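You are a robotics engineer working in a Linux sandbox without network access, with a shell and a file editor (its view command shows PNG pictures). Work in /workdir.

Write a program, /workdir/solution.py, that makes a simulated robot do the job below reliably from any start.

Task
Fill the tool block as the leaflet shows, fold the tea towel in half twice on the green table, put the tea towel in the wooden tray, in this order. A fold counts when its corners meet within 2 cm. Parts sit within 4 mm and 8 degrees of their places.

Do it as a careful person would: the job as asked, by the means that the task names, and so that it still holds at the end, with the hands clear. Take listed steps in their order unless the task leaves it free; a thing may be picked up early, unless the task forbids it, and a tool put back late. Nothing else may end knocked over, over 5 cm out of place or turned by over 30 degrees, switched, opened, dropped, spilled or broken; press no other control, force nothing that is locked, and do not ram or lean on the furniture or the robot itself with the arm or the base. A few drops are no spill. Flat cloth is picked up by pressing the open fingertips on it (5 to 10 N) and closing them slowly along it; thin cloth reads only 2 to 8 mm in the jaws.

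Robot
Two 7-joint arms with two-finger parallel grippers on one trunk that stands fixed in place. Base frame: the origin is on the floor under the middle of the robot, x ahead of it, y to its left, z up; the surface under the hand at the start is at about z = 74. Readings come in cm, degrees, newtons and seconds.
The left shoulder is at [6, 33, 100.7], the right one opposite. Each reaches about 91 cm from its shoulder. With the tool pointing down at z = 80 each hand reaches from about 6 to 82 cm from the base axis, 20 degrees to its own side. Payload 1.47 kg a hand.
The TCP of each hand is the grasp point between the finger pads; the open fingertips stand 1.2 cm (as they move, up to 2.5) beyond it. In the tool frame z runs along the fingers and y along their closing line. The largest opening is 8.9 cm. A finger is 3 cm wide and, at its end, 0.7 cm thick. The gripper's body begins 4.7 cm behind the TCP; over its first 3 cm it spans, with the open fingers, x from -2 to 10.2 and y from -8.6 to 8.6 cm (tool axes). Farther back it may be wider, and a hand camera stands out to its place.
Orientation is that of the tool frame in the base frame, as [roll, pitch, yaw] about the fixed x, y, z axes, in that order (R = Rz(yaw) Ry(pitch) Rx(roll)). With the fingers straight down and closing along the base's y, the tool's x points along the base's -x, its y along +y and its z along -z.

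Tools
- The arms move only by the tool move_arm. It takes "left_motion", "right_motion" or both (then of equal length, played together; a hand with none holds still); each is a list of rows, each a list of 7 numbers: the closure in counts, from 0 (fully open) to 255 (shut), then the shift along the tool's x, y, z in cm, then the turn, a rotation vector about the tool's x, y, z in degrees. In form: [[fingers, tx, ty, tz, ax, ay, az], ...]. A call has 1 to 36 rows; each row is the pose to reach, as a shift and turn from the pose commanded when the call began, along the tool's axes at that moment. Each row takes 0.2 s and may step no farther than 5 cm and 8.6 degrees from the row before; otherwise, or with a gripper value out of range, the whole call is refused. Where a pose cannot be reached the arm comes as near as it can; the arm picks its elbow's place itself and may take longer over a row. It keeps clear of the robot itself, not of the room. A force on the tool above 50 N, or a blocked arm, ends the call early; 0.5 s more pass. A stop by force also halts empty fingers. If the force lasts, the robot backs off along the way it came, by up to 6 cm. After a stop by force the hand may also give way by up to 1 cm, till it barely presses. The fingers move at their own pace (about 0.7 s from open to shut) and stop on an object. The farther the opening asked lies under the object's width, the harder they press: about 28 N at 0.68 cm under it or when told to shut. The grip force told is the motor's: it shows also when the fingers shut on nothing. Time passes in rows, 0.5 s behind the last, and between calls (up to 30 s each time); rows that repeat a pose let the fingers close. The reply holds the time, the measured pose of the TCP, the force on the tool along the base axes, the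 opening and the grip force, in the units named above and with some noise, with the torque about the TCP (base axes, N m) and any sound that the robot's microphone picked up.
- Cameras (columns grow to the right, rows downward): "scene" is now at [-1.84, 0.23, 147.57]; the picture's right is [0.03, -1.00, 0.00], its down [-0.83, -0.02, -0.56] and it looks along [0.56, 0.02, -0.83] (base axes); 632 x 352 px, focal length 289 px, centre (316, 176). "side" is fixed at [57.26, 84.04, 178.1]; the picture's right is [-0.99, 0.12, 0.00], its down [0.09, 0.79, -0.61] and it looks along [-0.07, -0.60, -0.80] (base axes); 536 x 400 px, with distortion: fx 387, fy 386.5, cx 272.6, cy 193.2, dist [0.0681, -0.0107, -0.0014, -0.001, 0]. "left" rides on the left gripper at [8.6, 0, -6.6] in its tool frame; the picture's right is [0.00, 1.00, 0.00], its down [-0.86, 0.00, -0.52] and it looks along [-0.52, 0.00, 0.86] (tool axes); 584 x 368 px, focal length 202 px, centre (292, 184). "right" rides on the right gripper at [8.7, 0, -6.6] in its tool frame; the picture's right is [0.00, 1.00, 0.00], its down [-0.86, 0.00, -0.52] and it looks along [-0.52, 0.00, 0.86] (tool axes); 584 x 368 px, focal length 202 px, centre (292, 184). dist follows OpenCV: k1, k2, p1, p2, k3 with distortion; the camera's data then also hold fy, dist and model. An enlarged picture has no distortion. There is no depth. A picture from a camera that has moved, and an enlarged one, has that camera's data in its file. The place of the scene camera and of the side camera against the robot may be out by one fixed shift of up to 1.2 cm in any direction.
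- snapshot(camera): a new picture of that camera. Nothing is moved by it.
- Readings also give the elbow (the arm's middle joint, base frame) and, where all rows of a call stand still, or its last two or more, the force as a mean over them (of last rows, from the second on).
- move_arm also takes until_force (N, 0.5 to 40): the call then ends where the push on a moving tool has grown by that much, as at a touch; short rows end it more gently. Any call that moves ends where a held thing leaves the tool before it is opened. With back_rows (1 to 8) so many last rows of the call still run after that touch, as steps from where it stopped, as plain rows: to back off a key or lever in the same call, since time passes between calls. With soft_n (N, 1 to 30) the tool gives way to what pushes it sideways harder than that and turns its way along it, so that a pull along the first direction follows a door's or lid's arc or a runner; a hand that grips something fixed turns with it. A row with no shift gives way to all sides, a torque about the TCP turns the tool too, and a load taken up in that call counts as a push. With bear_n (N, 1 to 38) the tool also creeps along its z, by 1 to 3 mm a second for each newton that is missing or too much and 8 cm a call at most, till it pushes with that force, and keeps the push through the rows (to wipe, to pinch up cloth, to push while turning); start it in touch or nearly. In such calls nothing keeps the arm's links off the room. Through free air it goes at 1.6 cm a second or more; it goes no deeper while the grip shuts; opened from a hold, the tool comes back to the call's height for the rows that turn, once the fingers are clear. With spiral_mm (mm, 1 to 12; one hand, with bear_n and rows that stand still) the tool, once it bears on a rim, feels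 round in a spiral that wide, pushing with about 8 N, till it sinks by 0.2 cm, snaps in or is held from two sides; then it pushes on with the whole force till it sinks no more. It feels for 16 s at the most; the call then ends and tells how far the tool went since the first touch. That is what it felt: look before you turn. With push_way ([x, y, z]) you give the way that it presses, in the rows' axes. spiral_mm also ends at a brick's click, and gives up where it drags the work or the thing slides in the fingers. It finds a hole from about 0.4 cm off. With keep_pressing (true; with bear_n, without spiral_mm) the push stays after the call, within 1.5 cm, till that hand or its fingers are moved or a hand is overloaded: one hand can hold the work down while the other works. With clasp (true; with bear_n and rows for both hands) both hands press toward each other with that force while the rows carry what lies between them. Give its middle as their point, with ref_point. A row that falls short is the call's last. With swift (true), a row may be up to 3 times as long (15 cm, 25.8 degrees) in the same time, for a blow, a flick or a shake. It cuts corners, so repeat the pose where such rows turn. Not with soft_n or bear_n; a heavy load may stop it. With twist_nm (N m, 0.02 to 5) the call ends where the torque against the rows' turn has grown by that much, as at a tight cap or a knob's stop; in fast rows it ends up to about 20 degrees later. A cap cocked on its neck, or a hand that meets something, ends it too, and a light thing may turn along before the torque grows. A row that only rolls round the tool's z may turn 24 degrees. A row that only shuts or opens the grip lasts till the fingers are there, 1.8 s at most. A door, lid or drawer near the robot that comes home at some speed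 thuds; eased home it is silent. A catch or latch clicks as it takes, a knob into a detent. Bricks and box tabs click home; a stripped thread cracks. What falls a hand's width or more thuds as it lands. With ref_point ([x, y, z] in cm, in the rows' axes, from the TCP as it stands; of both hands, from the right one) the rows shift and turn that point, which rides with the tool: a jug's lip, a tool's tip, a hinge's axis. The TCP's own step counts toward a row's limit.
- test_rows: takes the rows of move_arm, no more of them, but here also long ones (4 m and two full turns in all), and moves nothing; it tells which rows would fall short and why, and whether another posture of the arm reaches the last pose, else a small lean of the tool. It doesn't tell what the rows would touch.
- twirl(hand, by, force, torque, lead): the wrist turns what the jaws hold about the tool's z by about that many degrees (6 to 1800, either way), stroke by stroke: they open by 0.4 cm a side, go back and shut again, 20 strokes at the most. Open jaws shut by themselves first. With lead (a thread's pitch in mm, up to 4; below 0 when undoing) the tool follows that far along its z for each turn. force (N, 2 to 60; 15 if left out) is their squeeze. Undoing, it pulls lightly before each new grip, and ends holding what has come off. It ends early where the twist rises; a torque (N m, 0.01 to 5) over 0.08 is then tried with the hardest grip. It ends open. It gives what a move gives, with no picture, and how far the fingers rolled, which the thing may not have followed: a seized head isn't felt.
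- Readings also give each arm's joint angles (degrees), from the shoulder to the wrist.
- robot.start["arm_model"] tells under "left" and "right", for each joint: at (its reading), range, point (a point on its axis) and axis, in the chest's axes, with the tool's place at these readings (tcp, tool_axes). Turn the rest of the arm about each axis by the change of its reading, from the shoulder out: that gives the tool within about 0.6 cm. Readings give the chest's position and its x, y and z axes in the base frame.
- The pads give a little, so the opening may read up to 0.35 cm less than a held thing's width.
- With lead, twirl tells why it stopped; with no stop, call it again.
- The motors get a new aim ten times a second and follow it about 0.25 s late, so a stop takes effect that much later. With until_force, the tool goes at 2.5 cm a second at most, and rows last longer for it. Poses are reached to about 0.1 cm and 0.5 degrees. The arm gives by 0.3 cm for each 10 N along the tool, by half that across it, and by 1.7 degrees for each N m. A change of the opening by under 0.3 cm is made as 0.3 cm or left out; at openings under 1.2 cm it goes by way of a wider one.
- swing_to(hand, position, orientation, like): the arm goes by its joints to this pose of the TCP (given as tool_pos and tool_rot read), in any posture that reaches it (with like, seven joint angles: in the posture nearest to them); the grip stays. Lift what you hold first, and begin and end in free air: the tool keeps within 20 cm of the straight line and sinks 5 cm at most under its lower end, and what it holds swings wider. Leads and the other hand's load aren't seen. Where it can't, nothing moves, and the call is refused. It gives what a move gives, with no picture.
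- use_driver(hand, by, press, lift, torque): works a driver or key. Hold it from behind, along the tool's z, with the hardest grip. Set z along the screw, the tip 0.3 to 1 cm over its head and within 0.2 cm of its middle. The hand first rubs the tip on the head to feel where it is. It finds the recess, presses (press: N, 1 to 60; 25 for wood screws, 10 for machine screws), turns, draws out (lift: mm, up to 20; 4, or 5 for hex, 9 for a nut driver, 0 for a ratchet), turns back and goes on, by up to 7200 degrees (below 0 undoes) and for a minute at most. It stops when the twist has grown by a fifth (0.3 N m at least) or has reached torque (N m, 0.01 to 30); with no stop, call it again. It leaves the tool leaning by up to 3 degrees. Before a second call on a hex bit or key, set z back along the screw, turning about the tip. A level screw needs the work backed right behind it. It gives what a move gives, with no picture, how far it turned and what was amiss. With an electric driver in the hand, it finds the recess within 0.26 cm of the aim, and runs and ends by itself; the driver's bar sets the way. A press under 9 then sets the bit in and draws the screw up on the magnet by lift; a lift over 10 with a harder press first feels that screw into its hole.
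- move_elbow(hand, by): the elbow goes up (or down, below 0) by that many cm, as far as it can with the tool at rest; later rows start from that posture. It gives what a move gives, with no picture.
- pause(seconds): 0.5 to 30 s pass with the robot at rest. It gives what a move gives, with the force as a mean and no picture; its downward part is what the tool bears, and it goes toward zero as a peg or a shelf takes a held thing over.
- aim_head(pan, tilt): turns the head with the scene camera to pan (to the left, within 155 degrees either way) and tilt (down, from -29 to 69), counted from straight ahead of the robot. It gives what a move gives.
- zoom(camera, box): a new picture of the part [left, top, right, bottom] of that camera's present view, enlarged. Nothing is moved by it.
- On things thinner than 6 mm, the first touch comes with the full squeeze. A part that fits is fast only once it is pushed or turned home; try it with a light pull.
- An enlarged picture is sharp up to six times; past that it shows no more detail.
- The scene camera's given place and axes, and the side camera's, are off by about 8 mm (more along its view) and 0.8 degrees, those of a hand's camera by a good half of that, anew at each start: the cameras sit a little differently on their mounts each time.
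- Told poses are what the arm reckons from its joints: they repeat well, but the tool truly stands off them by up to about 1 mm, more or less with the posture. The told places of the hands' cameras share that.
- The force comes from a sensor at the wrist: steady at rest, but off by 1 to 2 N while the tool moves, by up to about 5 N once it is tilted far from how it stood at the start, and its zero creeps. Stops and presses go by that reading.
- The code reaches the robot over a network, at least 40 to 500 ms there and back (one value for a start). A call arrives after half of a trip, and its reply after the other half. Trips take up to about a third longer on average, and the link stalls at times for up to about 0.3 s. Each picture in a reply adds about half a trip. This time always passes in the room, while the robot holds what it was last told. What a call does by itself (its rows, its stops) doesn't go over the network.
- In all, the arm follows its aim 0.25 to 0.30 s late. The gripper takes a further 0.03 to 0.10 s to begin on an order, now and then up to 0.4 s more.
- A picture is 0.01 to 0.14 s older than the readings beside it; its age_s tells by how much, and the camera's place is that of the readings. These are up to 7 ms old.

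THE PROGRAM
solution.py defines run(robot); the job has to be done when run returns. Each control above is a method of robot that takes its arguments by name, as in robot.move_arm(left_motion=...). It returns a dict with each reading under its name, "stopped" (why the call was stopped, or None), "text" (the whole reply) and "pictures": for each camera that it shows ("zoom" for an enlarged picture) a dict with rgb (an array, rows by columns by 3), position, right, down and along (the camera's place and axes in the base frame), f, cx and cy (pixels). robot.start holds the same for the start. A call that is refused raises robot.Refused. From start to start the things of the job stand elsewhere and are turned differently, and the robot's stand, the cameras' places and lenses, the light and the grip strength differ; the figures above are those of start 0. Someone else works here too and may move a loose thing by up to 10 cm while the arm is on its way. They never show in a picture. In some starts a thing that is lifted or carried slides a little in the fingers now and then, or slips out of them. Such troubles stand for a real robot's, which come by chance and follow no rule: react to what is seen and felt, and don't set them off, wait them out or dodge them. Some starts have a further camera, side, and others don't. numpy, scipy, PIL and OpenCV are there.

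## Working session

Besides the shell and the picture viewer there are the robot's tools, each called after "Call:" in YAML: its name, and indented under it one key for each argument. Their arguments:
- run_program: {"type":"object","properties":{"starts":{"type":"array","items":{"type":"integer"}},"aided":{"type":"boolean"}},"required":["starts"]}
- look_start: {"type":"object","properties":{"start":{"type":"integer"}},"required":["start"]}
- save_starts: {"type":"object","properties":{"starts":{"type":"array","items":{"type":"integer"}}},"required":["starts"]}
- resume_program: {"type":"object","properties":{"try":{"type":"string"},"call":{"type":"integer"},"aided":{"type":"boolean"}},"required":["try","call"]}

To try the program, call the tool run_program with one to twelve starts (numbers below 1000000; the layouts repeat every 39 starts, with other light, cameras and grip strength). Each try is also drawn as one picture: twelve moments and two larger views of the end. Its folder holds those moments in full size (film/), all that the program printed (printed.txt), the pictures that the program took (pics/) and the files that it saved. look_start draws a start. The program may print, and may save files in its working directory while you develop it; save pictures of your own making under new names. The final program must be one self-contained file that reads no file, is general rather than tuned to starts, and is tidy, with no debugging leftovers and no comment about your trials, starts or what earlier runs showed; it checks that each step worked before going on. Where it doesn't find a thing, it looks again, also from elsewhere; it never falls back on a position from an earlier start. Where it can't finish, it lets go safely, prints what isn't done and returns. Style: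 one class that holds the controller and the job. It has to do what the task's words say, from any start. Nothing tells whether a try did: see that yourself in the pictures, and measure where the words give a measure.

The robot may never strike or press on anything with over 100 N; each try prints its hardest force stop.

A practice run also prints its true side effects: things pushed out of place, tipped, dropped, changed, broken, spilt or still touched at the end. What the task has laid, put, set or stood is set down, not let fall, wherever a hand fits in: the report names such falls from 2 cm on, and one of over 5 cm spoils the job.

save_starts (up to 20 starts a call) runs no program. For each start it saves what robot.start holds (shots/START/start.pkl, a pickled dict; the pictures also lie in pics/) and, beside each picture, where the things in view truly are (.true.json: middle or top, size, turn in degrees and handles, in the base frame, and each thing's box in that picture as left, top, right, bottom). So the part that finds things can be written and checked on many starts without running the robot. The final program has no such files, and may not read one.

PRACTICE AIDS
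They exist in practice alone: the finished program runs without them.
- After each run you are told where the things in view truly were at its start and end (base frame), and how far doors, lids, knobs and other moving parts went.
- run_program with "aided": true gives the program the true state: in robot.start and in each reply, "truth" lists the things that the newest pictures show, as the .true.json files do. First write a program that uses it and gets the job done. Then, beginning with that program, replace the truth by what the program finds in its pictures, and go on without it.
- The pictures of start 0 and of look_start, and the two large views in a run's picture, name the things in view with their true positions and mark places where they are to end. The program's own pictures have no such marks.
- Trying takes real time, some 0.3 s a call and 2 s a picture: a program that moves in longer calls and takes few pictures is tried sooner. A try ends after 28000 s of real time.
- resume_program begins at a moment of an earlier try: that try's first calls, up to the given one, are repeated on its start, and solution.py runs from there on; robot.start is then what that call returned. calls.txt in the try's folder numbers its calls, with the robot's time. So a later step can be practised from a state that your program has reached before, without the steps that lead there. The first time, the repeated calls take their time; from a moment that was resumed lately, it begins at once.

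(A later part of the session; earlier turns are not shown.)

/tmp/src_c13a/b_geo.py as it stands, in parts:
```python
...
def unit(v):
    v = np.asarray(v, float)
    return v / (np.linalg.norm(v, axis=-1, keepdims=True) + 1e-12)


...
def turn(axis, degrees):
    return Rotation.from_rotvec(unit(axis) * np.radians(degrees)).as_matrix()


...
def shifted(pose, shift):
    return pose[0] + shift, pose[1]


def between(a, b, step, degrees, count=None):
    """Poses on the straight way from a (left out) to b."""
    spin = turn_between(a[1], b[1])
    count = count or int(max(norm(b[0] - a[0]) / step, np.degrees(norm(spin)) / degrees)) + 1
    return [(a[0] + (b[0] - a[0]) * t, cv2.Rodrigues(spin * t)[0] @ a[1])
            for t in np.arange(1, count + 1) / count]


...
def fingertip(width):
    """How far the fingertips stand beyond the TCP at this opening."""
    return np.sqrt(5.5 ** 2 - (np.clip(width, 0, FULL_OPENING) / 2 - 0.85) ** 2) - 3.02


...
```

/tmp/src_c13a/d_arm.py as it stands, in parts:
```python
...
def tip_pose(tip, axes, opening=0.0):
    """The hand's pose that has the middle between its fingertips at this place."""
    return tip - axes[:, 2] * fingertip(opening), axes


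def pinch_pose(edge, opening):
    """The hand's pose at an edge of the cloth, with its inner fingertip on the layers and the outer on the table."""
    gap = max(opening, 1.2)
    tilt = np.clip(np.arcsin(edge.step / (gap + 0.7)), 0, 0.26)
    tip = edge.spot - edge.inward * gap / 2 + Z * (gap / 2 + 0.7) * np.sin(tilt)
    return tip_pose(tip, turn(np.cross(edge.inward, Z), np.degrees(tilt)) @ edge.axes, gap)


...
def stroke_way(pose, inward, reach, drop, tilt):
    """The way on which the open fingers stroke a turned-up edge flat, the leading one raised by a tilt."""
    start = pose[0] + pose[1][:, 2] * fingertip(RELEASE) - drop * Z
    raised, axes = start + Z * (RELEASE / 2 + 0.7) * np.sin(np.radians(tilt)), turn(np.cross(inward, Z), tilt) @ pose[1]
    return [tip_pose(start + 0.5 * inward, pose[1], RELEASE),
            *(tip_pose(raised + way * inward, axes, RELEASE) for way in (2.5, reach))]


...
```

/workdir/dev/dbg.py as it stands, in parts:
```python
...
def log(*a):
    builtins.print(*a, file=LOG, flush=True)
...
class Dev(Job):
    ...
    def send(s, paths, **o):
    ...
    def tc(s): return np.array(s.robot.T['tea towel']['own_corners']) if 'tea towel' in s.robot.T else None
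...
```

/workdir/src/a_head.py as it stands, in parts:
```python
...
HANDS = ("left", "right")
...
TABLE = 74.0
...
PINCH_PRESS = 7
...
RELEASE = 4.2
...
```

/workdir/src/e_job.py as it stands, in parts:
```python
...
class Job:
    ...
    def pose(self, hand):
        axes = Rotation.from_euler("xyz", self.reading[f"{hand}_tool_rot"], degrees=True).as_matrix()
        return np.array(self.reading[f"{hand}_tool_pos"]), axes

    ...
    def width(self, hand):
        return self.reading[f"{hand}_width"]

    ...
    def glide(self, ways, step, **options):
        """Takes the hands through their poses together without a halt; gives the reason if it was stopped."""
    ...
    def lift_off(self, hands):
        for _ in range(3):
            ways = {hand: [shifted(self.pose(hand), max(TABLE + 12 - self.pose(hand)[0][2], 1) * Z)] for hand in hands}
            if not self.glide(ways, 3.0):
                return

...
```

```bash
cd /workdir && sed -n 1,42p src/e_job.py; cat dev/resume.py dev/build.py; grep -n "def fingertip" -A6 src/*.py; grep -n "def hand_axes" -A8 src/*.py
```

```text
# -------------------------------------------------------------------------------------- the job

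class Job:
    """The controller of both arms, what they have seen on the table, and the steps of the job.

    A step that finds that it didn't work raises RuntimeError; the job then looks and tries anew.
    """

    def __init__(self, robot):
        self.robot, self.reading = robot, robot.start
        self.arms = {hand: arm_chain(robot.start, hand) for hand in HANDS}
        self.opening = {hand: self.width(hand) for hand in HANDS}
        self.lens = {hand: (robot.start["pictures"][hand]["position"] - self.pose(hand)[0]) @ self.pose(hand)[1]
                     for hand in HANDS}
        self.mount = {hand: np.zeros(6) for hand in HANDS}
        self.balance = dict.fromkeys(HANDS)
        self.load = dict.fromkeys(HANDS)
        self.seen = {}
        self.seated, self.offered = set(), set()  # parts in their holes, and those that have been over them
        self.failures = Counter()
        self.unreached = Counter()  # how often a hand has found no way to a part
        self.viewpoints, self.leads = viewpoints(), []  # where to look from; the leads come first
        self.unfound = set()
        self.hindered = set()
        self.spine = 90.0  # where the towel's second fold faces
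        self.tray_moved = np.zeros(3)
        self.troubles = (RuntimeError, robot.Refused, LookupError, ValueError, cv2.error)

    # ---------------------------------------------------------------------- readings and motion

    def pose(self, hand):
        axes = Rotation.from_euler("xyz", self.reading[f"{hand}_tool_rot"], degrees=True).as_matrix()
        return np.array(self.reading[f"{hand}_tool_pos"]), axes

    def joints(self, hand):
        return np.radians([self.reading[f"{hand}_joint angles"]])

    def width(self, hand):
        return self.reading[f"{hand}_width"]


MODEL = {'left': {'at': [76.05, -22.1, -65.59, 118.24, -21.04, 72.41, -161.21], 'range': [[-175.0, 175.0], [-116.0, 118.0], [-175.0, 175.0], [-3.0, 181.0], [-175.0, 175.0], [-95.0, 178.0], [-175.0, 175.0]], 'point': [[6.0, 33.0, 0.0], [6.0, 33.0, 0.0], [3.34, 43.7, 27.15], [8.47, 42.9, 27.96], [42.35, 34.33, 24.53], [42.35, 34.33, 24.53], [49.55, 31.88, 14.84]], 'axis': [[0.0, 0.0, -1.0], [0.9705, 0.2411, 0.0], [0.0907, -0.3651, -0.9265], [0.1978, 0.9184, -0.3426], [-0.9028, 0.3068, 0.3015], [0.3217, 0.9468, -0.0002], [-0.0007, 0.0005, 1.0]], 'slides': [False, False, False, False, False, False, False], 'tcp': [49.56, 31.87, -0.14], 'tool_axes': [[-1.0, -0.0004, -0.0007], [-0.0004, 1.0, -0.0005], [0.0007, -0.0005, -1.0]]}, 'right': {'at': [60.46, -21.44, -21.35, 116.56, -7.68, 83.6, -138.74], 'range': [[-175.0, 175.0], [-116.0, 118.0], [-175.0, 175.0], [-3.0, 181.0], [-175.0, 175.0], [-95.0, 178.0], [-175.0, 175.0]], 'point': [[6.0, -33.0, 0.0], [6.0, -33.0, 0.0], [0.72, -42.32, 27.27], [4.63, -39.3, 29.06], [31.51, -17.03, 32.86], [31.51, -17.03, 32.86], [37.22, -12.01, 23.16]], 'axis': [[0.0, 0.0, 1.0], [-0.87, 0.4931, 0.0], [-0.1802, -0.318, 0.9308], [-0.6432, 0.754, 0.133], [0.7462, 0.6563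, -0.1118], [-0.6604, 0.7509, 0.0003], [-0.0005, 0.0, -1.0]], 'slides': [False, False, False, False, False, False, False], 'tcp': [37.21, -12.01, 8.18], 'tool_axes': [[-1.0, -0.0012, 0.0005], [-0.0012, 1.0, 0.0], [-0.0005, 0.0, -1.0]]}}
CHEST = [-0.0, -0.0, 100.7]
_run = run
def run(robot):
    st = robot.start
    st.setdefault('arm_model', MODEL); st.setdefault('chest position', CHEST)
    st['pictures'] = dict(st.get('pictures') or {})
    for h in HANDS:
        if h not in st['pictures']:
            r = robot.snapshot(camera=h); st['pictures'][h] = r['pictures'][h]
            if r.get('truth'): st['truth'] = list(st.get('truth') or []) + r['truth']
    _run(robot)
import sys,glob,os
os.chdir('/workdir')
def source(): return ''.join(open(f).read() for f in sorted(glob.glob('src/*.py')))
if __name__=='__main__':
    s=source()
    for extra in sys.argv[1:]: s+='\n\n'+(open(extra).read() if extra.endswith('.py') else extra)
    open('solution.py','w').write(s); compile(s,'solution.py','exec'); print(len(s.splitlines()),'lines')
src/b_geo.py:98:def fingertip(width):
src/b_geo.py-99-    """How far the fingertips stand beyond the TCP at this opening."""
src/b_geo.py-100-    return np.sqrt(5.5 ** 2 - (np.clip(width, 0, FULL_OPENING) / 2 - 0.85) ** 2) - 3.02
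src/b_geo.py-101-
src/b_geo.py-102-
src/b_geo.py-103-@lru_cache(maxsize=None)
src/b_geo.py-104-def hand_pieces(width):
src/b_geo.py:31:def hand_axes(yaw, lean=0.0):
src/b_geo.py-32-    """Fingers down; at yaw 0 the camera is on the robot's side, and the wrist leans its way."""
src/b_geo.py-33-    return turn(Z, yaw) @ turn(Y, -lean) @ DOWN
src/b_geo.py-34-
src/b_geo.py-35-
src/b_geo.py-36-def shifted(pose, shift):
src/b_geo.py-37-    return pose[0] + shift, pose[1]
src/b_geo.py-38-
src/b_geo.py-39-
```

```bash
cd /workdir && cat > dev/exp_r.py <<'E'
def MAIN(s):
    hands = HANDS if s.pose('left')[0][2] < TABLE + 8 else ['right']
    y = s.pose('right')[1][:, 1] * (1, 1, 0); inward = unit(y * np.sign(y @ (-X if len(hands) == 2 else -Y)))
    t0 = s.tc(); F = np.array([np.cross(Z, inward), -inward, Z]).T; o = t0[0] * (1, 1, 0) + TABLE * Z
    def state(tag, pic=False):
        t = s.tc(); tips = [((s.pose(h)[0] + s.pose(h)[1][:, 2] * fingertip(s.width(h)) - o) @ F)[1:].round(1) for h in hands]
        log(f"{tag:7} w {s.width('right'):.1f} tip", *tips, 'c', *[((q - o) @ F).round(1) for q in t])
        if pic:
            for h in hands: s.robot.snapshot(camera=h)
    for h in hands: s.opening[h] = 0.0
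    VARIANT(s, hands, inward, state)
def base(s, hands, inward, state):
    state('start', 1)
    s.opening.update(dict.fromkeys(hands, np.linspace(1.5, RELEASE, 5)))
    s.send({hand: [s.pose(hand)] * 5 for hand in hands}); state('open', 1)
    ways = {h: stroke_way(s.pose(h), inward, 7, 0.3 if len(hands) == 2 else 0.5, 0) for h in hands}
    for k in range(4):
        s.glide({h: [(w[0], w[1], between(w[1], w[2], 1, 1, 2)[0], w[2])[k]] for h, w in ways.items()}, 0.7); state('stroke', k in (1, 2, 3))
    s.lift_off(hands); state('lift')
E
python dev/build.py dev/dbg.py dev/exp_r.py 'VARIANT=base' dev/resume.py
```

```text
2305 lines
```

Call:
resume_program:
  try: "075_start27334"
  call: 14
  aided: true

```text
start 27334: the program ran to its end; ended at 45 s after 18 calls; force stops 0; side effects: none; picture: runs/076_start27334/film.png
truly, at the start (base frame, cm): tool block middle [65.9, 32.2, 76.0], turned 109.0 degrees; little spade middle [46.3, 25.1, 74.7], turned 178.0 degrees; little rake middle [36.3, 31.2, 74.7], turned 174.0 degrees; little tamper middle [50.6, 27.9, 74.7], turned 176.0 degrees; little brush middle [40.8, 24.5, 74.7], turned 178.0 degrees; little dibber middle [54.3, 28.2, 74.7], turned 178.0 degrees; gravel vial middle [76.1, 5.0, 77.0], turned -73.0 degrees; sand vial middle [83.4, -3.8, 77.0], turned -116.0 degrees; charcoal vial middle [70.3, 3.6, 77.0], turned 59.0 degrees; chalk vial middle [73.9, -19.2, 77.0], turned -122.0 degrees; bark vial middle [63.3, 13.9, 77.0], turned 174.0 degrees; tea towel middle [49.7, -8.4, 74.1], its own corners [[34.8, -28.9, 74.1], [63.0, -29.1, 74.1], [63.9, 11.2, 74.1], [35.7, 11.4, 74.1]], 100% lying open; green table top [71.5, -5.0, 74.0], turned 90.0 degrees; wooden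 tray top [56.6, -45.0, 74.5], turned 93.0 degrees
truly, at the end (base frame, cm): tool block middle [65.9, 32.2, 76.0], turned 109.0 degrees; little spade middle [46.3, 25.1, 74.7], turned 178.0 degrees; little rake middle [36.3, 31.2, 74.7], turned 174.0 degrees; little tamper middle [50.6, 27.9, 74.7], turned 176.0 degrees; little brush middle [40.8, 24.5, 74.7], turned 178.0 degrees; little dibber middle [54.3, 28.2, 74.7], turned 178.0 degrees; gravel vial middle [76.1, 5.0, 77.0], turned -73.0 degrees; sand vial middle [83.4, -3.8, 77.0], turned -116.0 degrees; charcoal vial middle [70.3, 3.6, 77.0], turned 59.0 degrees; chalk vial middle [73.9, -19.2, 77.0], turned -122.0 degrees; bark vial middle [63.3, 13.9, 77.0], turned 174.0 degrees; tea towel middle [40.4, -8.8, 74.3], its own corners [[31.9, -28.4, 74.1], [29.5, -27.0, 74.5], [36.7, 11.8, 74.8], [38.3, 11.1, 74.1]], 56% lying open; green table top [71.5, -5.0, 74.0], turned 90.0 degrees; wooden tray top [56.6, -45.0, 74.5], turned 93.0 degrees; wooden tray middle [56.6, -45.0, 75.4], turned -87.0 degrees
```

```bash
cd /workdir && cat runs/076_start27334/log.txt; ls runs/076_start27334/pics | grep png | tr '\n' ' '; cat > dev/rsheet.py <<'E'
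import sys,glob,cv2,numpy as np
d=glob.glob(f'runs/{sys.argv[1]}_*')[0]; hand=sys.argv[2]
fs=sorted(glob.glob(f'{d}/pics/*_{hand}.png'))[-int(sys.argv[3]):]
ims=[cv2.resize(cv2.imread(f)[70:290,150:434],None,fx=1.6,fy=1.6,interpolation=cv2.INTER_CUBIC) for f in fs]
ims+=[0*ims[0]]*(-len(ims)%3)
cv2.imwrite('view/a.png',np.vstack([np.hstack(ims[i:i+3]) for i in range(0,len(ims),3)]))
E
python dev/rsheet.py 076 right 5
```

```text
start   w 0.2 tip [4.6 1.3] [4.4 1.4] c [0.  0.  0.1] [-1.7  6.9  1.4] [-38.6   6.8   2.3] [-40.1   1.    0.1]
open    w 4.2 tip [4.7 1.4] [4.3 1.4] c [-0.2 -0.   0.1] [-1.7  6.8  0.4] [-40.    6.5   1.7] [-40.1   1.    0.1]
stroke  w 4.2 tip [4.1 1. ] [3.8 1. ] c [-0.2 -0.   0.1] [-1.7  6.8  0.4] [-40.    6.5   1.4] [-40.1   1.    0.1]
stroke  w 4.2 tip [2.2 1.1] [1.9 1. ] c [-0.1 -0.   0.1] [-1.6  5.3  0.7] [-40.2   5.    1.3] [-40.1   1.    0.1]
stroke  w 4.2 tip [-0.1  1.1] [-0.4  1.1] c [-0.2 -0.8  0.1] [-1.4  3.5  1.3] [-40.1   2.7   2.2] [-40.1   1.    0.1]
stroke  w 4.2 tip [-2.3  1.2] [-2.7  1. ] c [-0.3 -3.5  0.1] [-1.3  1.   1. ] [-40.3   0.7   1.8] [-40.    1.6   0.1]
lift    w 4.2 tip [-2.4  9.6] [-2.7  9.6] c [-0.3 -3.5  0.1] [-1.6 -5.9  0.6] [-40.6   0.    0.8] [-40.    1.6   0.1]
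[16 p10 t45] END real 43 cpu 1
021_left.png 022_right.png 023_left.png 024_right.png 026_left.png 027_right.png 031_left.png 032_right.png 034_left.png 035_right.png 038_left.png 039_right.png 
```

View /workdir/view/a.png

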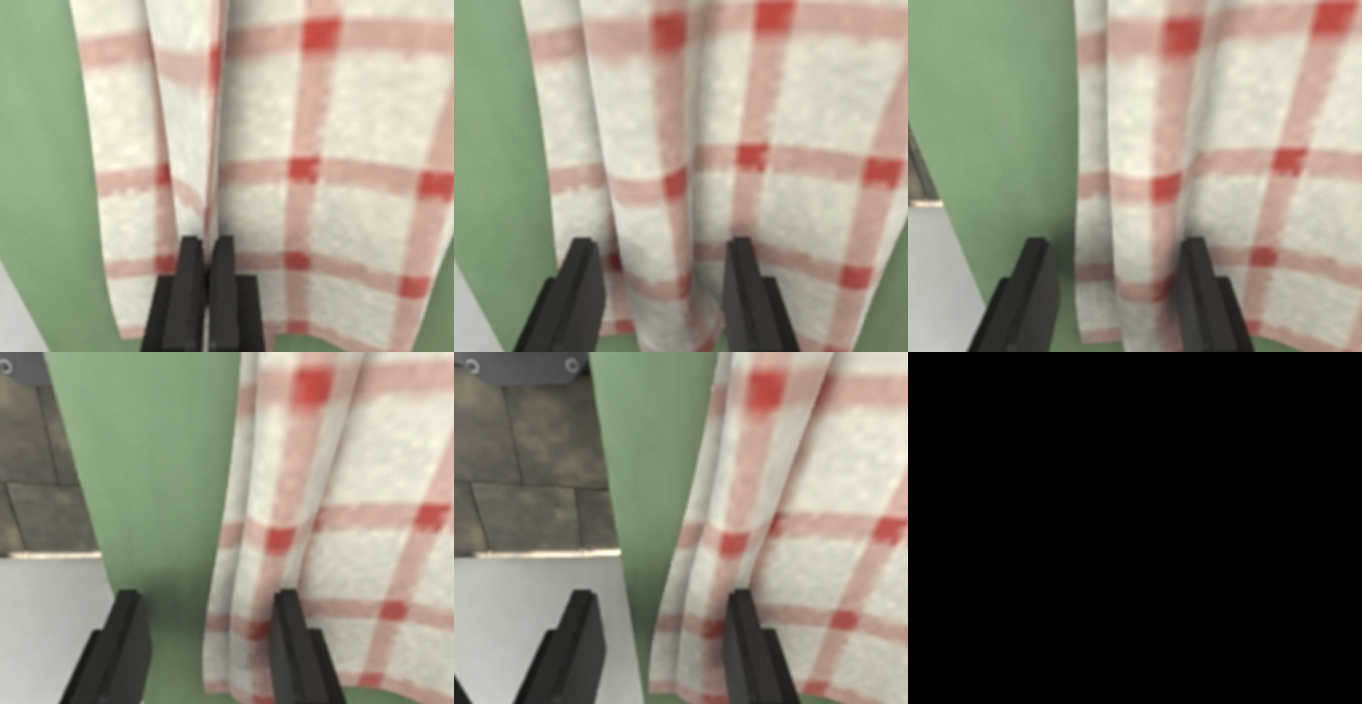

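```bash
cd /workdir && grep -H "drawn\|pinch" runs/075_*/log.txt | cut -c1-90;  python dev/rsheet.py 076 left 5
```

```text
runs/075_start27317/log.txt:[12 p4 t31]  pinch [] [0.24, 0.24]
runs/075_start27317/log.txt:[13 p4 t32]  drawn [3.  0.1 3.5 0. ] 5.3
runs/075_start27317/log.txt:[28 p6 t73]  pinch [] [0.73]
runs/075_start27320/log.txt:[14 p4 t27]  pinch [] [0.24, 0.24]
runs/075_start27320/log.txt:[15 p4 t28]  drawn [ 1.4 -0.1  1.  -0.2] 2.9
runs/075_start27320/log.txt:[30 p6 t69]  pinch [] [0.72]
runs/075_start27323/log.txt:[14 p4 t32]  pinch [] [0.28, 0.28]
runs/075_start27323/log.txt:[15 p4 t34]  drawn [5.2 0.2 5.6 0.1] 7.5
runs/075_start27323/log.txt:[28 p6 t70]  pinch [] [0.72]
runs/075_start27328/log.txt:[20 p7 t33]  pinch [] [0.24, 0.24]
runs/075_start27328/log.txt:[21 p7 t35]  drawn [ 3.7 -0.5  3.7 -0.5] 6.1
runs/075_start27328/log.txt:[34 p9 t67]  pinch [] [0.69]
runs/075_start27333/log.txt:[14 p4 t36]  pinch [] [0.23, 0.27]
runs/075_start27333/log.txt:[15 p4 t38]  drawn [ 4.  -0.1  4.2 -0.2] 6.1
runs/075_start27333/log.txt:[28 p6 t76]  pinch [] [0.7]
runs/075_start27334/log.txt:[12 p4 t25]  pinch [] [0.25, 0.25]
runs/075_start27334/log.txt:[13 p4 t27]  drawn [0.8 0.1 1.3 0. ] 3.0
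runs/075_start27334/log.txt:[26 p6 t60]  pinch [] [0.61]
```

View /workdir/view/a.png

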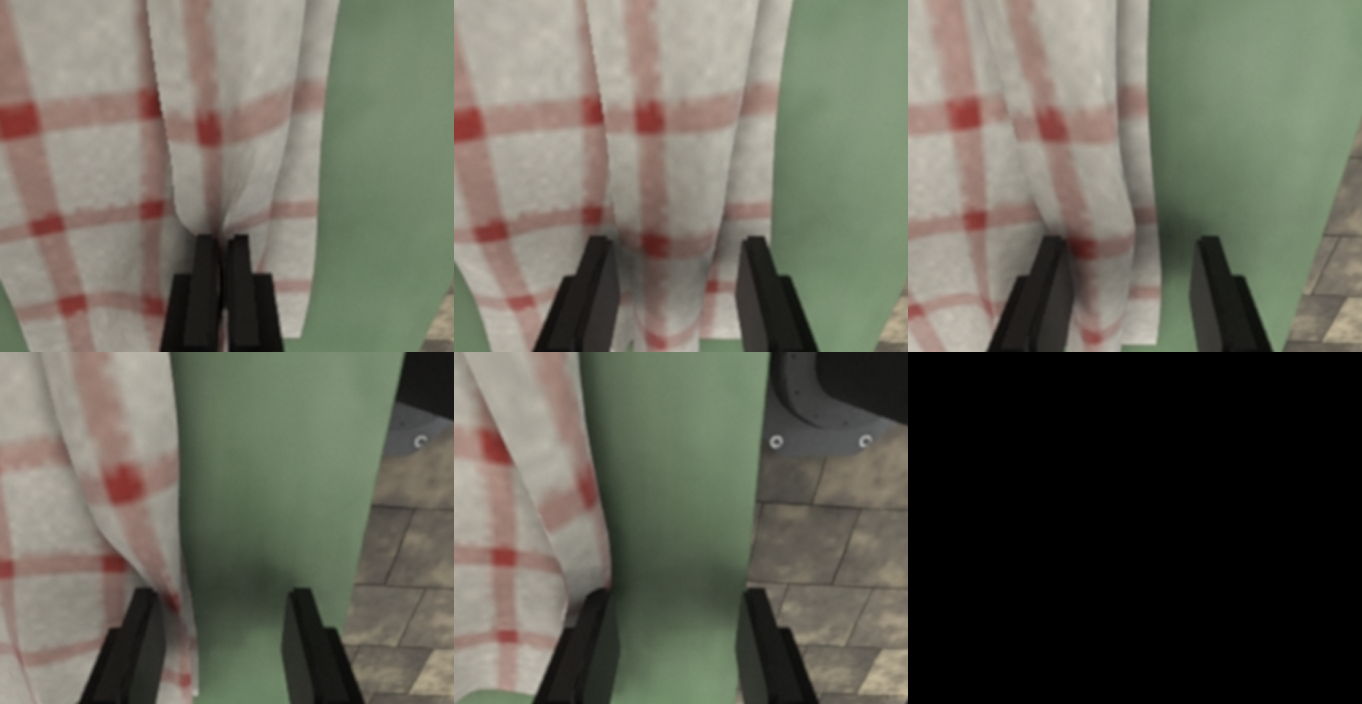

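```bash
cd /workdir && cat >> dev/exp_r.py <<'E'
def arc(points):
    def variant(s, hands, inward, state):
        state('start')
        s.opening.update(dict.fromkeys(hands, np.linspace(1.5, RELEASE, 5)))
        s.send({hand: [s.pose(hand)] * 5 for hand in hands}); state('open')
        p0 = {h: s.pose(h) for h in hands}
        for a, u in points:
            s.glide({h: [shifted(p, a * inward + u * Z)] for h, p in p0.items()}, 0.7); state('stroke')
        s.lift_off(hands); state('lift')
    return variant
E
python dev/build.py dev/dbg.py dev/exp_r.py 'VARIANT=arc([(.8,-.4),(2.0,-.2),(3.5,1.0),(5.2,.9),(7,-.2)])' dev/resume.py
```

```text
2315 lines
```

Call:
resume_program:
  try: "075_start27334"
  call: 14
  aided: true

```text
start 27334: the program ran to its end; ended at 44 s after 9 calls; force stops 0; side effects: none; picture: runs/077_start27334/film.png
truly, at the start (base frame, cm): tool block middle [65.9, 32.2, 76.0], turned 109.0 degrees; little spade middle [46.3, 25.1, 74.7], turned 178.0 degrees; little rake middle [36.3, 31.2, 74.7], turned 174.0 degrees; little tamper middle [50.6, 27.9, 74.7], turned 176.0 degrees; little brush middle [40.8, 24.5, 74.7], turned 178.0 degrees; little dibber middle [54.3, 28.2, 74.7], turned 178.0 degrees; gravel vial middle [76.1, 5.0, 77.0], turned -73.0 degrees; sand vial middle [83.4, -3.8, 77.0], turned -116.0 degrees; charcoal vial middle [70.3, 3.6, 77.0], turned 59.0 degrees; chalk vial middle [73.9, -19.2, 77.0], turned -122.0 degrees; bark vial middle [63.3, 13.9, 77.0], turned 174.0 degrees; tea towel middle [49.7, -8.4, 74.1], its own corners [[34.8, -28.9, 74.1], [63.0, -29.1, 74.1], [63.9, 11.2, 74.1], [35.7, 11.4, 74.1]], 100% lying open; green table top [71.5, -5.0, 74.0], turned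 90.0 degrees; wooden tray top [56.6, -45.0, 74.5], turned 93.0 degrees
truly, at the end (base frame, cm): tool block middle [65.9, 32.2, 76.0], turned 109.0 degrees; little spade middle [46.3, 25.1, 74.7], turned 178.0 degrees; little rake middle [36.3, 31.2, 74.7], turned 174.0 degrees; little tamper middle [50.6, 27.9, 74.7], turned 176.0 degrees; little brush middle [40.8, 24.5, 74.7], turned 178.0 degrees; little dibber middle [54.3, 28.2, 74.7], turned 178.0 degrees; gravel vial middle [76.1, 5.0, 77.0], turned -73.0 degrees; sand vial middle [83.4, -3.8, 77.0], turned -116.0 degrees; charcoal vial middle [70.3, 3.6, 77.0], turned 59.0 degrees; chalk vial middle [73.9, -19.2, 77.0], turned -122.0 degrees; bark vial middle [63.3, 13.9, 77.0], turned 174.0 degrees; tea towel middle [42.6, -8.4, 74.4], its own corners [[35.4, -28.7, 74.1], [40.8, -27.5, 74.5], [41.6, 11.3, 75.3], [37.7, 11.2, 74.1]], 46% lying open; green table top [71.5, -5.0, 74.0], turned 90.0 degrees; wooden tray top [56.6, -45.0, 74.5], turned 93.0 degrees; wooden tray middle [56.6, -45.0, 75.4], turned -87.0 degrees
```

Call:
resume_program:
  try: "075_start27328"
  call: 22
  aided: true

```text
start 27328: the program ran to its end; ended at 51 s after 9 calls; force stops 0; side effects: none; picture: runs/078_start27328/film.png
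truly, at the start (base frame, cm): tool block middle [54.7, 36.4, 76.0], turned 87.0 degrees; little spade middle [34.8, 31.3, 74.7], turned -178.0 degrees; little rake middle [25.3, 25.3, 74.7], turned -175.0 degrees; little tamper middle [39.1, 31.6, 74.7], turned 178.0 degrees; little brush middle [30.3, 31.1, 74.7], turned 179.0 degrees; little dibber middle [44.2, 34.0, 74.7], turned -176.0 degrees; gravel vial middle [55.7, 19.5, 77.0], turned -126.0 degrees; sand vial middle [57.0, -8.2, 77.0], turned 152.0 degrees; charcoal vial middle [77.1, 5.2, 77.0], turned 165.0 degrees; chalk vial middle [57.0, -2.1, 77.1], turned -64.0 degrees; bark vial middle [40.7, 20.3, 77.0], turned -8.0 degrees; tea towel middle [41.7, -4.6, 74.1], its own corners [[25.5, -24.0, 74.1], [53.6, -26.0, 74.1], [57.2, 13.9, 74.1], [29.2, 16.2, 74.1]], 100% lying open; green table top [61.5, 0.0, 74.0], turned 90.0 degrees; wooden tray top [47.4, -43.9, 74.5], turned 110.0 degrees
truly, at the end (base frame, cm): tool block middle [54.7, 36.4, 76.0], turned 87.0 degrees; little spade middle [34.8, 31.3, 74.7], turned -178.0 degrees; little rake middle [25.3, 25.3, 74.7], turned -175.0 degrees; little tamper middle [39.1, 31.6, 74.7], turned 178.0 degrees; little brush middle [30.3, 31.1, 74.7], turned 179.0 degrees; little dibber middle [44.2, 34.0, 74.7], turned -176.0 degrees; gravel vial middle [55.7, 19.5, 77.0], turned -126.0 degrees; sand vial middle [57.2, -8.2, 77.0], turned 155.0 degrees; charcoal vial middle [77.1, 5.2, 77.0], turned 165.0 degrees; chalk vial middle [58.1, -2.3, 77.0], turned -69.0 degrees; bark vial middle [40.7, 20.3, 77.0], turned -8.0 degrees; tea towel middle [37.7, -4.6, 74.4], its own corners [[29.9, -24.4, 74.2], [35.6, -23.6, 74.4], [36.1, 14.7, 74.7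], [33.6, 15.5, 74.1]], 46% lying open; green table top [61.5, 0.0, 74.0], turned 90.0 degrees; wooden tray top [47.4, -43.9, 74.5], turned 110.0 degrees; wooden tray middle [47.4, -43.9, 75.4], turned -70.0 degrees
```

```bash
cd /workdir && cat runs/077_*/log.txt runs/078_*/log.txt
```

```text
start   w 0.2 tip [4.6 1.3] [4.4 1.4] c [0.  0.  0.1] [-1.7  6.9  1.4] [-38.6   6.8   2.3] [-40.1   1.    0.1]
open    w 4.2 tip [4.7 1.4] [4.3 1.4] c [-0.1 -0.   0.1] [-1.7  6.8  0.4] [-40.    6.5   1.7] [-40.1   1.    0.1]
stroke  w 4.2 tip [3.9 0.9] [3.5 0.9] c [-0.1 -0.   0.1] [-1.7  6.8  0.4] [-40.    6.4   1.3] [-40.1   1.    0.1]
stroke  w 4.2 tip [2.6 1.1] [2.3 1.2] c [-0.1 -0.   0.1] [-1.6  5.7  0.4] [-40.    5.7   0.9] [-40.1   1.    0.1]
stroke  w 4.2 tip [1.1 2.5] [0.8 2.4] c [-0.1 -0.   0.1] [-1.5  5.4  0.5] [-40.3   4.9   1.3] [-40.1   1.    0.1]
stroke  w 4.2 tip [-0.5  2.3] [-0.8  2.2] c [-0.1 -0.   0.1] [-1.5  5.4  0.5] [-40.3   4.9   1.3] [-40.1   1.    0.1]
stroke  w 4.2 tip [-2.4  1.2] [-2.7  1.2] c [-0.1 -0.   0.1] [-1.5  5.4  0.5] [-40.3   4.9   1.3] [-40.1   1.    0.1]
lift    w 4.2 tip [-2.4  9.7] [-2.7  9.7] c [-0.1 -0.   0.1] [-1.5  5.4  0.5] [-40.3   4.9   1.3] [-40.1   1.    0.1]
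[7 p0 t44] END real 29 cpu 1
start   w 0.2 tip [3.6 1.3] [3.4 1.4] c [0.  0.  0.1] [-1.9  5.9  1.6] [-39.    5.4   1. ] [-40.1  -0.    0.1]
open    w 4.2 tip [3.7 1.5] [3.4 1.6] c [0.1 0.1 0.2] [-1.   5.7  0.7] [-39.3   5.3   0.4] [-40.   -0.    0.1]
stroke  w 4.2 tip [2.8 0.8] [2.5 0.9] c [0.1 0.1 0.2] [-1.   5.7  0.7] [-39.3   5.3   0.4] [-40.   -0.    0.1]
stroke  w 4.2 tip [1.8 1.3] [1.4 1.4] c [0.1 0.1 0.2] [-1.1  5.7  0.8] [-39.3   4.2   0.5] [-40.   -0.    0.1]
stroke  w 4.2 tip [0.3 2.4] [-0.   2.5] c [0.1 0.1 0.2] [-1.3  5.7  0.4] [-39.4   2.5   0.7] [-40.   -0.    0.1]
stroke  w 4.2 tip [-1.5  2.4] [-1.7  2.5] c [0.1 0.1 0.2] [-1.3  5.7  0.4] [-39.4   2.5   0.7] [-40.   -0.    0.1]
stroke  w 4.2 tip [-3.3  1.3] [-3.6  1.3] c [0.1 0.1 0.2] [-1.3  5.7  0.4] [-39.4   2.5   0.7] [-40.   -0.    0.1]
lift    w 4.2 tip [-3.3  9.7] [-3.7  9.7] c [0.1 0.1 0.2] [-1.3  5.7  0.4] [-39.4   2.5   0.7] [-40.   -0.    0.1]
[7 p0 t51] END real 23 cpu 1
```

```bash
cd /workdir && cat >> dev/exp_r.py <<'E'
def keep(points, pics=()):
    """points: (opening, advance of the trailing finger, fingertip height)"""
    def variant(s, hands, inward, state):
        state('start')
        tip = {h: (s.pose(h)[0] + s.pose(h)[1][:, 2] * fingertip(s.width(h))) for h in hands}; ax = {h: s.pose(h)[1] for h in hands}
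        last = np.array([0, 0, tip['right'][2] - TABLE])
        for k, pt in enumerate(points):
            n = max(int(np.ceil(max(abs(pt[0] - last[0]) / 0.7, abs(pt[1] + pt[0] / 2 - last[1] - last[0] / 2) / 0.7))), 1)
            rows = [*np.linspace(last, pt, n + 1)[1:], np.array(pt)]; last = np.array(pt)
            for h in hands: s.opening[h] = np.array([r[0] for r in rows])
            s.send({h: [tip_pose(tip[h] * (1, 1, 0) + (TABLE + z) * Z + (a + w / 2) * inward, ax[h], w) for w, a, z in rows] for h in hands}); state('step', k in pics)
        s.lift_off(hands); state('lift')
    return variant
E
python dev/build.py dev/dbg.py dev/exp_r.py 'VARIANT=keep([(4.2,0,1.2),(4.2,1.5,1.1),(4.2,3.2,1.0),(4.2,4.9,1.0)],(0,1,2,3))' dev/resume.py
```

```text
2328 lines
```

Call:
resume_program:
  try: "075_start27334"
  call: 14
  aided: true

```text
start 27334: the program ran to its end; ended at 42 s after 15 calls; force stops 0; side effects: none; picture: runs/079_start27334/film.png
truly, at the start (base frame, cm): tool block middle [65.9, 32.2, 76.0], turned 109.0 degrees; little spade middle [46.3, 25.1, 74.7], turned 178.0 degrees; little rake middle [36.3, 31.2, 74.7], turned 174.0 degrees; little tamper middle [50.6, 27.9, 74.7], turned 176.0 degrees; little brush middle [40.8, 24.5, 74.7], turned 178.0 degrees; little dibber middle [54.3, 28.2, 74.7], turned 178.0 degrees; gravel vial middle [76.1, 5.0, 77.0], turned -73.0 degrees; sand vial middle [83.4, -3.8, 77.0], turned -116.0 degrees; charcoal vial middle [70.3, 3.6, 77.0], turned 59.0 degrees; chalk vial middle [73.9, -19.2, 77.0], turned -122.0 degrees; bark vial middle [63.3, 13.9, 77.0], turned 174.0 degrees; tea towel middle [49.7, -8.4, 74.1], its own corners [[34.8, -28.9, 74.1], [63.0,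 -29.1, 74.1], [63.9, 11.2, 74.1], [35.7, 11.4, 74.1]], 100% lying open; green table top [71.5, -5.0, 74.0], turned 90.0 degrees; wooden tray top [56.6, -45.0, 74.5], turned 93.0 degrees
truly, at the end (base frame, cm): tool block middle [65.9, 32.2, 76.0], turned 109.0 degrees; little spade middle [46.3, 25.1, 74.7], turned 178.0 degrees; little rake middle [36.3, 31.2, 74.7], turned 174.0 degrees; little tamper middle [50.6, 27.9, 74.7], turned 176.0 degrees; little brush middle [40.8, 24.5, 74.7], turned 178.0 degrees; little dibber middle [54.3, 28.2, 74.7], turned 178.0 degrees; gravel vial middle [76.1, 5.0, 77.0], turned -73.0 degrees; sand vial middle [83.4, -3.8, 77.0], turned -116.0 degrees; charcoal vial middle [70.3, 3.6, 77.0], turned 59.0 degrees; chalk vial middle [73.9, -19.2, 77.0], turned -122.0 degrees; bark vial middle [63.3, 13.9, 77.0], turned 174.0 degrees; tea towel middle [40.4, -8.7, 74.4], its own corners [[32.0, -28.3, 74.1], [36.5, -27.5, 75.4], [35.8, 11.4, 75.7], [37.3, 11.1, 74.1]], 47% lying open; green table top [71.5, -5.0, 74.0], turned 90.0 degrees; wooden tray top [56.6, -45.0, 74.5], turned 93.0 degrees; wooden tray middle [56.6, -45.0, 75.4], turned -87.0 degrees
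```

```bash
cd /workdir && cat runs/079_*/log.txt; python dev/rsheet.py 079 right 5
```

```text
start   w 0.2 tip [4.6 1.3] [4.4 1.4] c [0.  0.  0.1] [-1.7  6.8  1.4] [-38.6   6.8   2.3] [-40.1   1.    0.1]
step    w 4.2 tip [2.5 1.1] [2.2 1.1] c [-0.2 -0.   0.1] [-1.5  5.5  0.6] [-40.2   5.    1.2] [-40.1   1.    0.1]
step    w 4.2 tip [1.1 1.1] [0.8 1.1] c [-0.2 -0.   0.2] [-1.3  4.5  1.1] [-40.2   3.1   2.2] [-40.1   1.    0.1]
step    w 4.2 tip [-0.6  1. ] [-0.9  1. ] c [-0.3 -1.4  0.1] [-1.5  3.   1.4] [-40.    1.6   2.4] [-39.9   0.6   0.1]
step    w 4.2 tip [-2.4  1. ] [-2.6  0.9] c [-0.3 -3.4  0.1] [-1.4  1.1  1.5] [-39.9  -0.6   2.1] [-39.9   0.6   0.1]
lift    w 4.2 tip [-2.5  9.7] [-2.6  9.7] c [-0.4 -3.4  0.1] [-1.3  1.1  1.4] [-40.2  -0.9   1.7] [-39.9   0.6   0.1]
[13 p8 t42] END real 30 cpu 1
```

View /workdir/view/a.png

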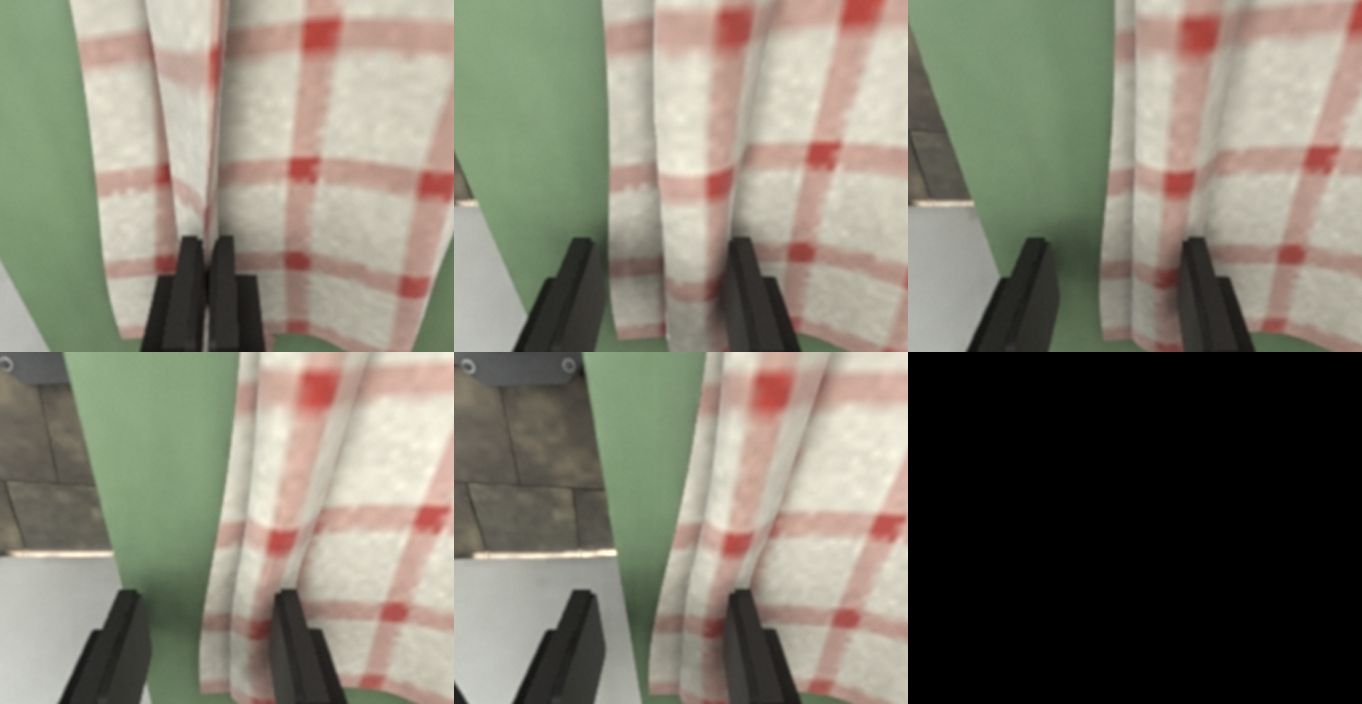

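```bash
cd /workdir && cat > dev/exp_q.py <<'E'
def MAIN(s):
    hands = HANDS
    y = s.pose('right')[1][:, 1] * (1, 1, 0); inward = unit(y * np.sign(y @ -X))
    t0 = s.tc(); F = np.array([np.cross(Z, inward), -inward, Z]).T; o = t0[1] * (1, 1, 0) + TABLE * Z
    def state(tag, pic=False):
        t = s.tc(); tips = [((s.pose(h)[0] + s.pose(h)[1][:, 2] * fingertip(s.width(h)) - o) @ F)[1:].round(2) for h in hands]
        log(f"{tag:7} w {s.width('right'):.1f} tip", *tips, 'c', *[((q - o) @ F).round(1) for q in t[1:3]], 'f', *[np.round(s.reading[h + '_ft_force'], 1) for h in hands])
        if pic:
            for h in hands: s.robot.snapshot(camera=h)
    state('start', 1)
    edges = {}
    for h in hands:
        p, R = s.pose(h); tip = p + R[:, 2] * fingertip(5.5)
        edges[h] = Record(spot=tip + inward * 5.5 / 2, inward=inward, axes=R, step=0)
    for openings in np.array_split(np.r_[np.arange(5.5 - 0.4, 0, -0.4), 0, 0], 5):
        s.opening.update(dict.fromkeys(edges, openings))
        s.send({hand: [pinch_pose(edge, opening) for opening in openings] for hand, edge in edges.items()}, bear_n=PINCH_PRESS); state('close', 1)
E
python dev/build.py dev/dbg.py dev/exp_q.py dev/resume.py; cat >> dev/rsheet.py <<'E'
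if len(sys.argv)>4:
    rows=[np.hstack([cv2.resize(cv2.imread(f)[110:290,200:384],None,fx=1.25,fy=1.25,interpolation=cv2.INTER_CUBIC) for f in sorted(glob.glob(f'{d}/pics/*_{h}.png'))[-int(sys.argv[3]):]]) for h in ('right','left')]
    cv2.imwrite('view/a.png',np.vstack(rows))
E
```

```text
2301 lines
```

Call:
resume_program:
  try: "075_start27334"
  call: 11
  aided: true

```text
start 27334: the program ran to its end; ended at 35 s after 19 calls; force stops 0; side effects: tea towel is still touched; picture: runs/080_start27334/film.png
truly, at the start (base frame, cm): tool block middle [65.9, 32.2, 76.0], turned 109.0 degrees; little spade middle [46.3, 25.1, 74.7], turned 178.0 degrees; little rake middle [36.3, 31.2, 74.7], turned 174.0 degrees; little tamper middle [50.6, 27.9, 74.7], turned 176.0 degrees; little brush middle [40.8, 24.5, 74.7], turned 178.0 degrees; little dibber middle [54.3, 28.2, 74.7], turned 178.0 degrees; gravel vial middle [76.1, 5.0, 77.0], turned -73.0 degrees; sand vial middle [83.4, -3.8, 77.0], turned -116.0 degrees; charcoal vial middle [70.3, 3.6, 77.0], turned 59.0 degrees; chalk vial middle [73.9, -19.2, 77.0], turned -122.0 degrees; bark vial middle [63.3, 13.9, 77.0], turned 174.0 degrees; tea towel middle [49.7, -8.4, 74.1], its own corners [[34.8, -28.9, 74.1], [63.0, -29.1, 74.1], [63.9, 11.2, 74.1], [35.7, 11.4, 74.1]], 100% lying open; green table top [71.5, -5.0, 74.0], turned 90.0 degrees; wooden tray top [56.6, -45.0, 74.5], turned 93.0 degrees
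truly, at the end (base frame, cm): tool block middle [65.9, 32.2, 76.0], turned 109.0 degrees; little spade middle [46.3, 25.1, 74.7], turned 178.0 degrees; little rake middle [36.3, 31.2, 74.7], turned 174.0 degrees; little tamper middle [50.6, 27.9, 74.7], turned 176.0 degrees; little brush middle [40.8, 24.5, 74.7], turned 178.0 degrees; little dibber middle [54.3, 28.2, 74.7], turned 178.0 degrees; gravel vial middle [76.1, 5.0, 77.0], turned -73.0 degrees; sand vial middle [83.4, -3.8, 77.0], turned -116.0 degrees; charcoal vial middle [70.3, 3.6, 77.0], turned 59.0 degrees; chalk vial middle [73.9, -19.2, 77.0], turned -122.0 degrees; bark vial middle [63.3, 13.9, 77.0], turned 174.0 degrees; tea towel middle [50.0, -8.4, 74.2], its own corners [[35.5, -28.9, 74.1], [62.1, -27.4, 74.4], [63.1, 10.0, 74.5], [36.4, 11.4, 74.1]], 93% lying open; green table top [71.5, -5.0, 74.0], turned 90.0 degrees; wooden tray top [56.6, -45.0, 74.5], turned 93.0 degrees; wooden tray middle [56.6, -45.0, 75.4], turned -87.0 degrees; tool block leaflet middle [90.5, 25.9, 87.3], turned -88.0 degrees
```

```bash
cd /workdir && cat runs/080_*/log.txt; python dev/rsheet.py 080 right 6 both
```

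```text
start   w 5.6 tip [-1.42  0.13] [-1.39  0.18] c [0.  0.  0.1] [-40.2  -0.5   0.1] f [-0.9  1.7  6.5] [-1.2 -0.6  7.2]
close   w 4.4 tip [-1.99  0.09] [-1.88  0.14] c [-0.1  0.3  0.1] [-40.1  -0.3   0.1] f [-0.8  0.1  6.4] [ 0.1 -0.4  5.8]
close   w 3.1 tip [-2.62  0.07] [-2.57  0.13] c [-0.5 -0.   0.8] [-39.6  -0.4   0.6] f [-0.2 -1.3  6.1] [0.7 0.4 5.5]
close   w 1.8 tip [-3.17  0.08] [-3.13  0.14] c [-1.1 -0.2  1.1] [-39.3  -0.7   0.7] f [-0.2 -1.9  6.2] [1.  0.4 5.3]
close   w 0.4 tip [-3.54  0.1 ] [-3.52  0.18] c [-1.7 -0.9  0.4] [-39.1  -1.2   0.5] f [ 1.  -1.4  6.6] [1.2 0.2 7. ]
close   w 0.4 tip [-3.56  0.1 ] [-3.54  0.18] c [-1.7 -1.   0.4] [-39.1  -1.3   0.5] f [ 1.  -1.7  6.7] [ 0.8 -0.3  6.3]
[17 p12 t35] END real 33 cpu 1
```

View /workdir/view/a.png

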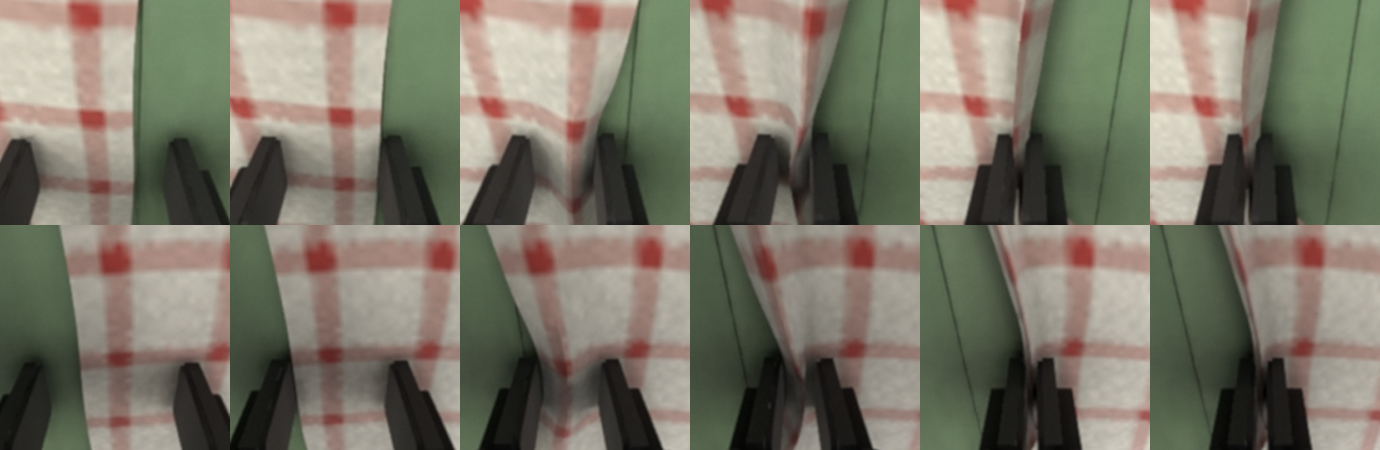

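```bash
cd /workdir && cat >> dev/exp_r.py <<'E'
def lead(points, pics=()):
    """points: (opening, advance of the leading fingertip, its height, forward tilt, convergence)"""
    def variant(s, hands, inward, state):
        state('start')
        tip = {h: (s.pose(h)[0] + s.pose(h)[1][:, 2] * fingertip(s.width(h))) for h in hands}; ax = {h: s.pose(h)[1] for h in hands}
        last = np.array([0, 0, tip['right'][2] - TABLE, 0, 0]); side = np.cross(Z, inward)
        def pose(h, w, a, z, t, c):
            R = turn(side, t)
            return tip_pose(tip[h] * (1, 1, 0) + (TABLE + z) * Z + a * inward - R @ inward * w / 2 + c * side * np.sign(side[1]) * -s.arms[h].side, R @ ax[h], w)
        for k, pt in enumerate(points):
            n = max(int(np.ceil(np.max(abs(pt - last) / (0.7, 0.7, 0.7, 5, 0.7)))), 1)
            rows = [*np.linspace(last, pt, n + 1)[1:], np.array(pt)]; last = np.array(pt)
            for h in hands: s.opening[h] = np.array([r[0] for r in rows])
            s.send({h: [pose(h, *r) for r in rows] for h in hands}); state('step', k in pics)
        s.lift_off(hands); state('lift')
    return variant
E
python dev/build.py dev/dbg.py dev/exp_r.py 'VARIANT=lead([(0,0,1.3,30,0),(4.2,1.0,1.2,30,0),(4.2,2.1,1.0,0,0),(4.2,4.6,1.0,0,0),(4.2,7,1.0,0,0),(4.2,9.1,1.0,0,0)],(0,1,2,3,4,5))' dev/resume.py
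```

```text
2344 lines
```

Call:
resume_program:
  try: "075_start27334"
  call: 14
  aided: true

```text
start 27334: the program ran to its end; ended at 47 s after 21 calls; force stops 0; side effects: none; picture: runs/081_start27334/film.png
truly, at the start (base frame, cm): tool block middle [65.9, 32.2, 76.0], turned 109.0 degrees; little spade middle [46.3, 25.1, 74.7], turned 178.0 degrees; little rake middle [36.3, 31.2, 74.7], turned 174.0 degrees; little tamper middle [50.6, 27.9, 74.7], turned 176.0 degrees; little brush middle [40.8, 24.5, 74.7], turned 178.0 degrees; little dibber middle [54.3, 28.2, 74.7], turned 178.0 degrees; gravel vial middle [76.1, 5.0, 77.0], turned -73.0 degrees; sand vial middle [83.4, -3.8, 77.0], turned -116.0 degrees; charcoal vial middle [70.3, 3.6, 77.0], turned 59.0 degrees; chalk vial middle [73.9, -19.2, 77.0], turned -122.0 degrees; bark vial middle [63.3, 13.9, 77.0], turned 174.0 degrees; tea towel middle [49.7, -8.4, 74.1], its own corners [[34.8, -28.9, 74.1], [63.0, -29.1, 74.1], [63.9, 11.2, 74.1], [35.7, 11.4, 74.1]], 100% lying open; green table top [71.5, -5.0, 74.0], turned 90.0 degrees; wooden tray top [56.6, -45.0, 74.5], turned 93.0 degrees
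truly, at the end (base frame, cm): tool block middle [65.9, 32.2, 76.0], turned 109.0 degrees; little spade middle [46.3, 25.1, 74.7], turned 178.0 degrees; little rake middle [36.3, 31.2, 74.7], turned 174.0 degrees; little tamper middle [50.6, 27.9, 74.7], turned 176.0 degrees; little brush middle [40.8, 24.5, 74.7], turned 178.0 degrees; little dibber middle [54.3, 28.2, 74.7], turned 178.0 degrees; gravel vial middle [76.1, 5.0, 77.0], turned -73.0 degrees; sand vial middle [83.4, -3.8, 77.0], turned -116.0 degrees; charcoal vial middle [70.3, 3.6, 77.0], turned 59.0 degrees; chalk vial middle [73.9, -19.2, 77.0], turned -122.0 degrees; bark vial middle [63.3, 13.9, 77.0], turned 174.0 degrees; tea towel middle [39.7, -8.2, 74.4], its own corners [[35.4, -29.0, 74.1], [33.0, -27.8, 75.4], [37.7, 10.8, 74.6], [32.3, 10.3, 74.1]], 47% lying open; green table top [71.5, -5.0, 74.0], turned 90.0 degrees; wooden tray top [56.6, -45.0, 74.5], turned 93.0 degrees; wooden tray middle [56.6, -45.0, 75.4], turned -87.0 degrees
```

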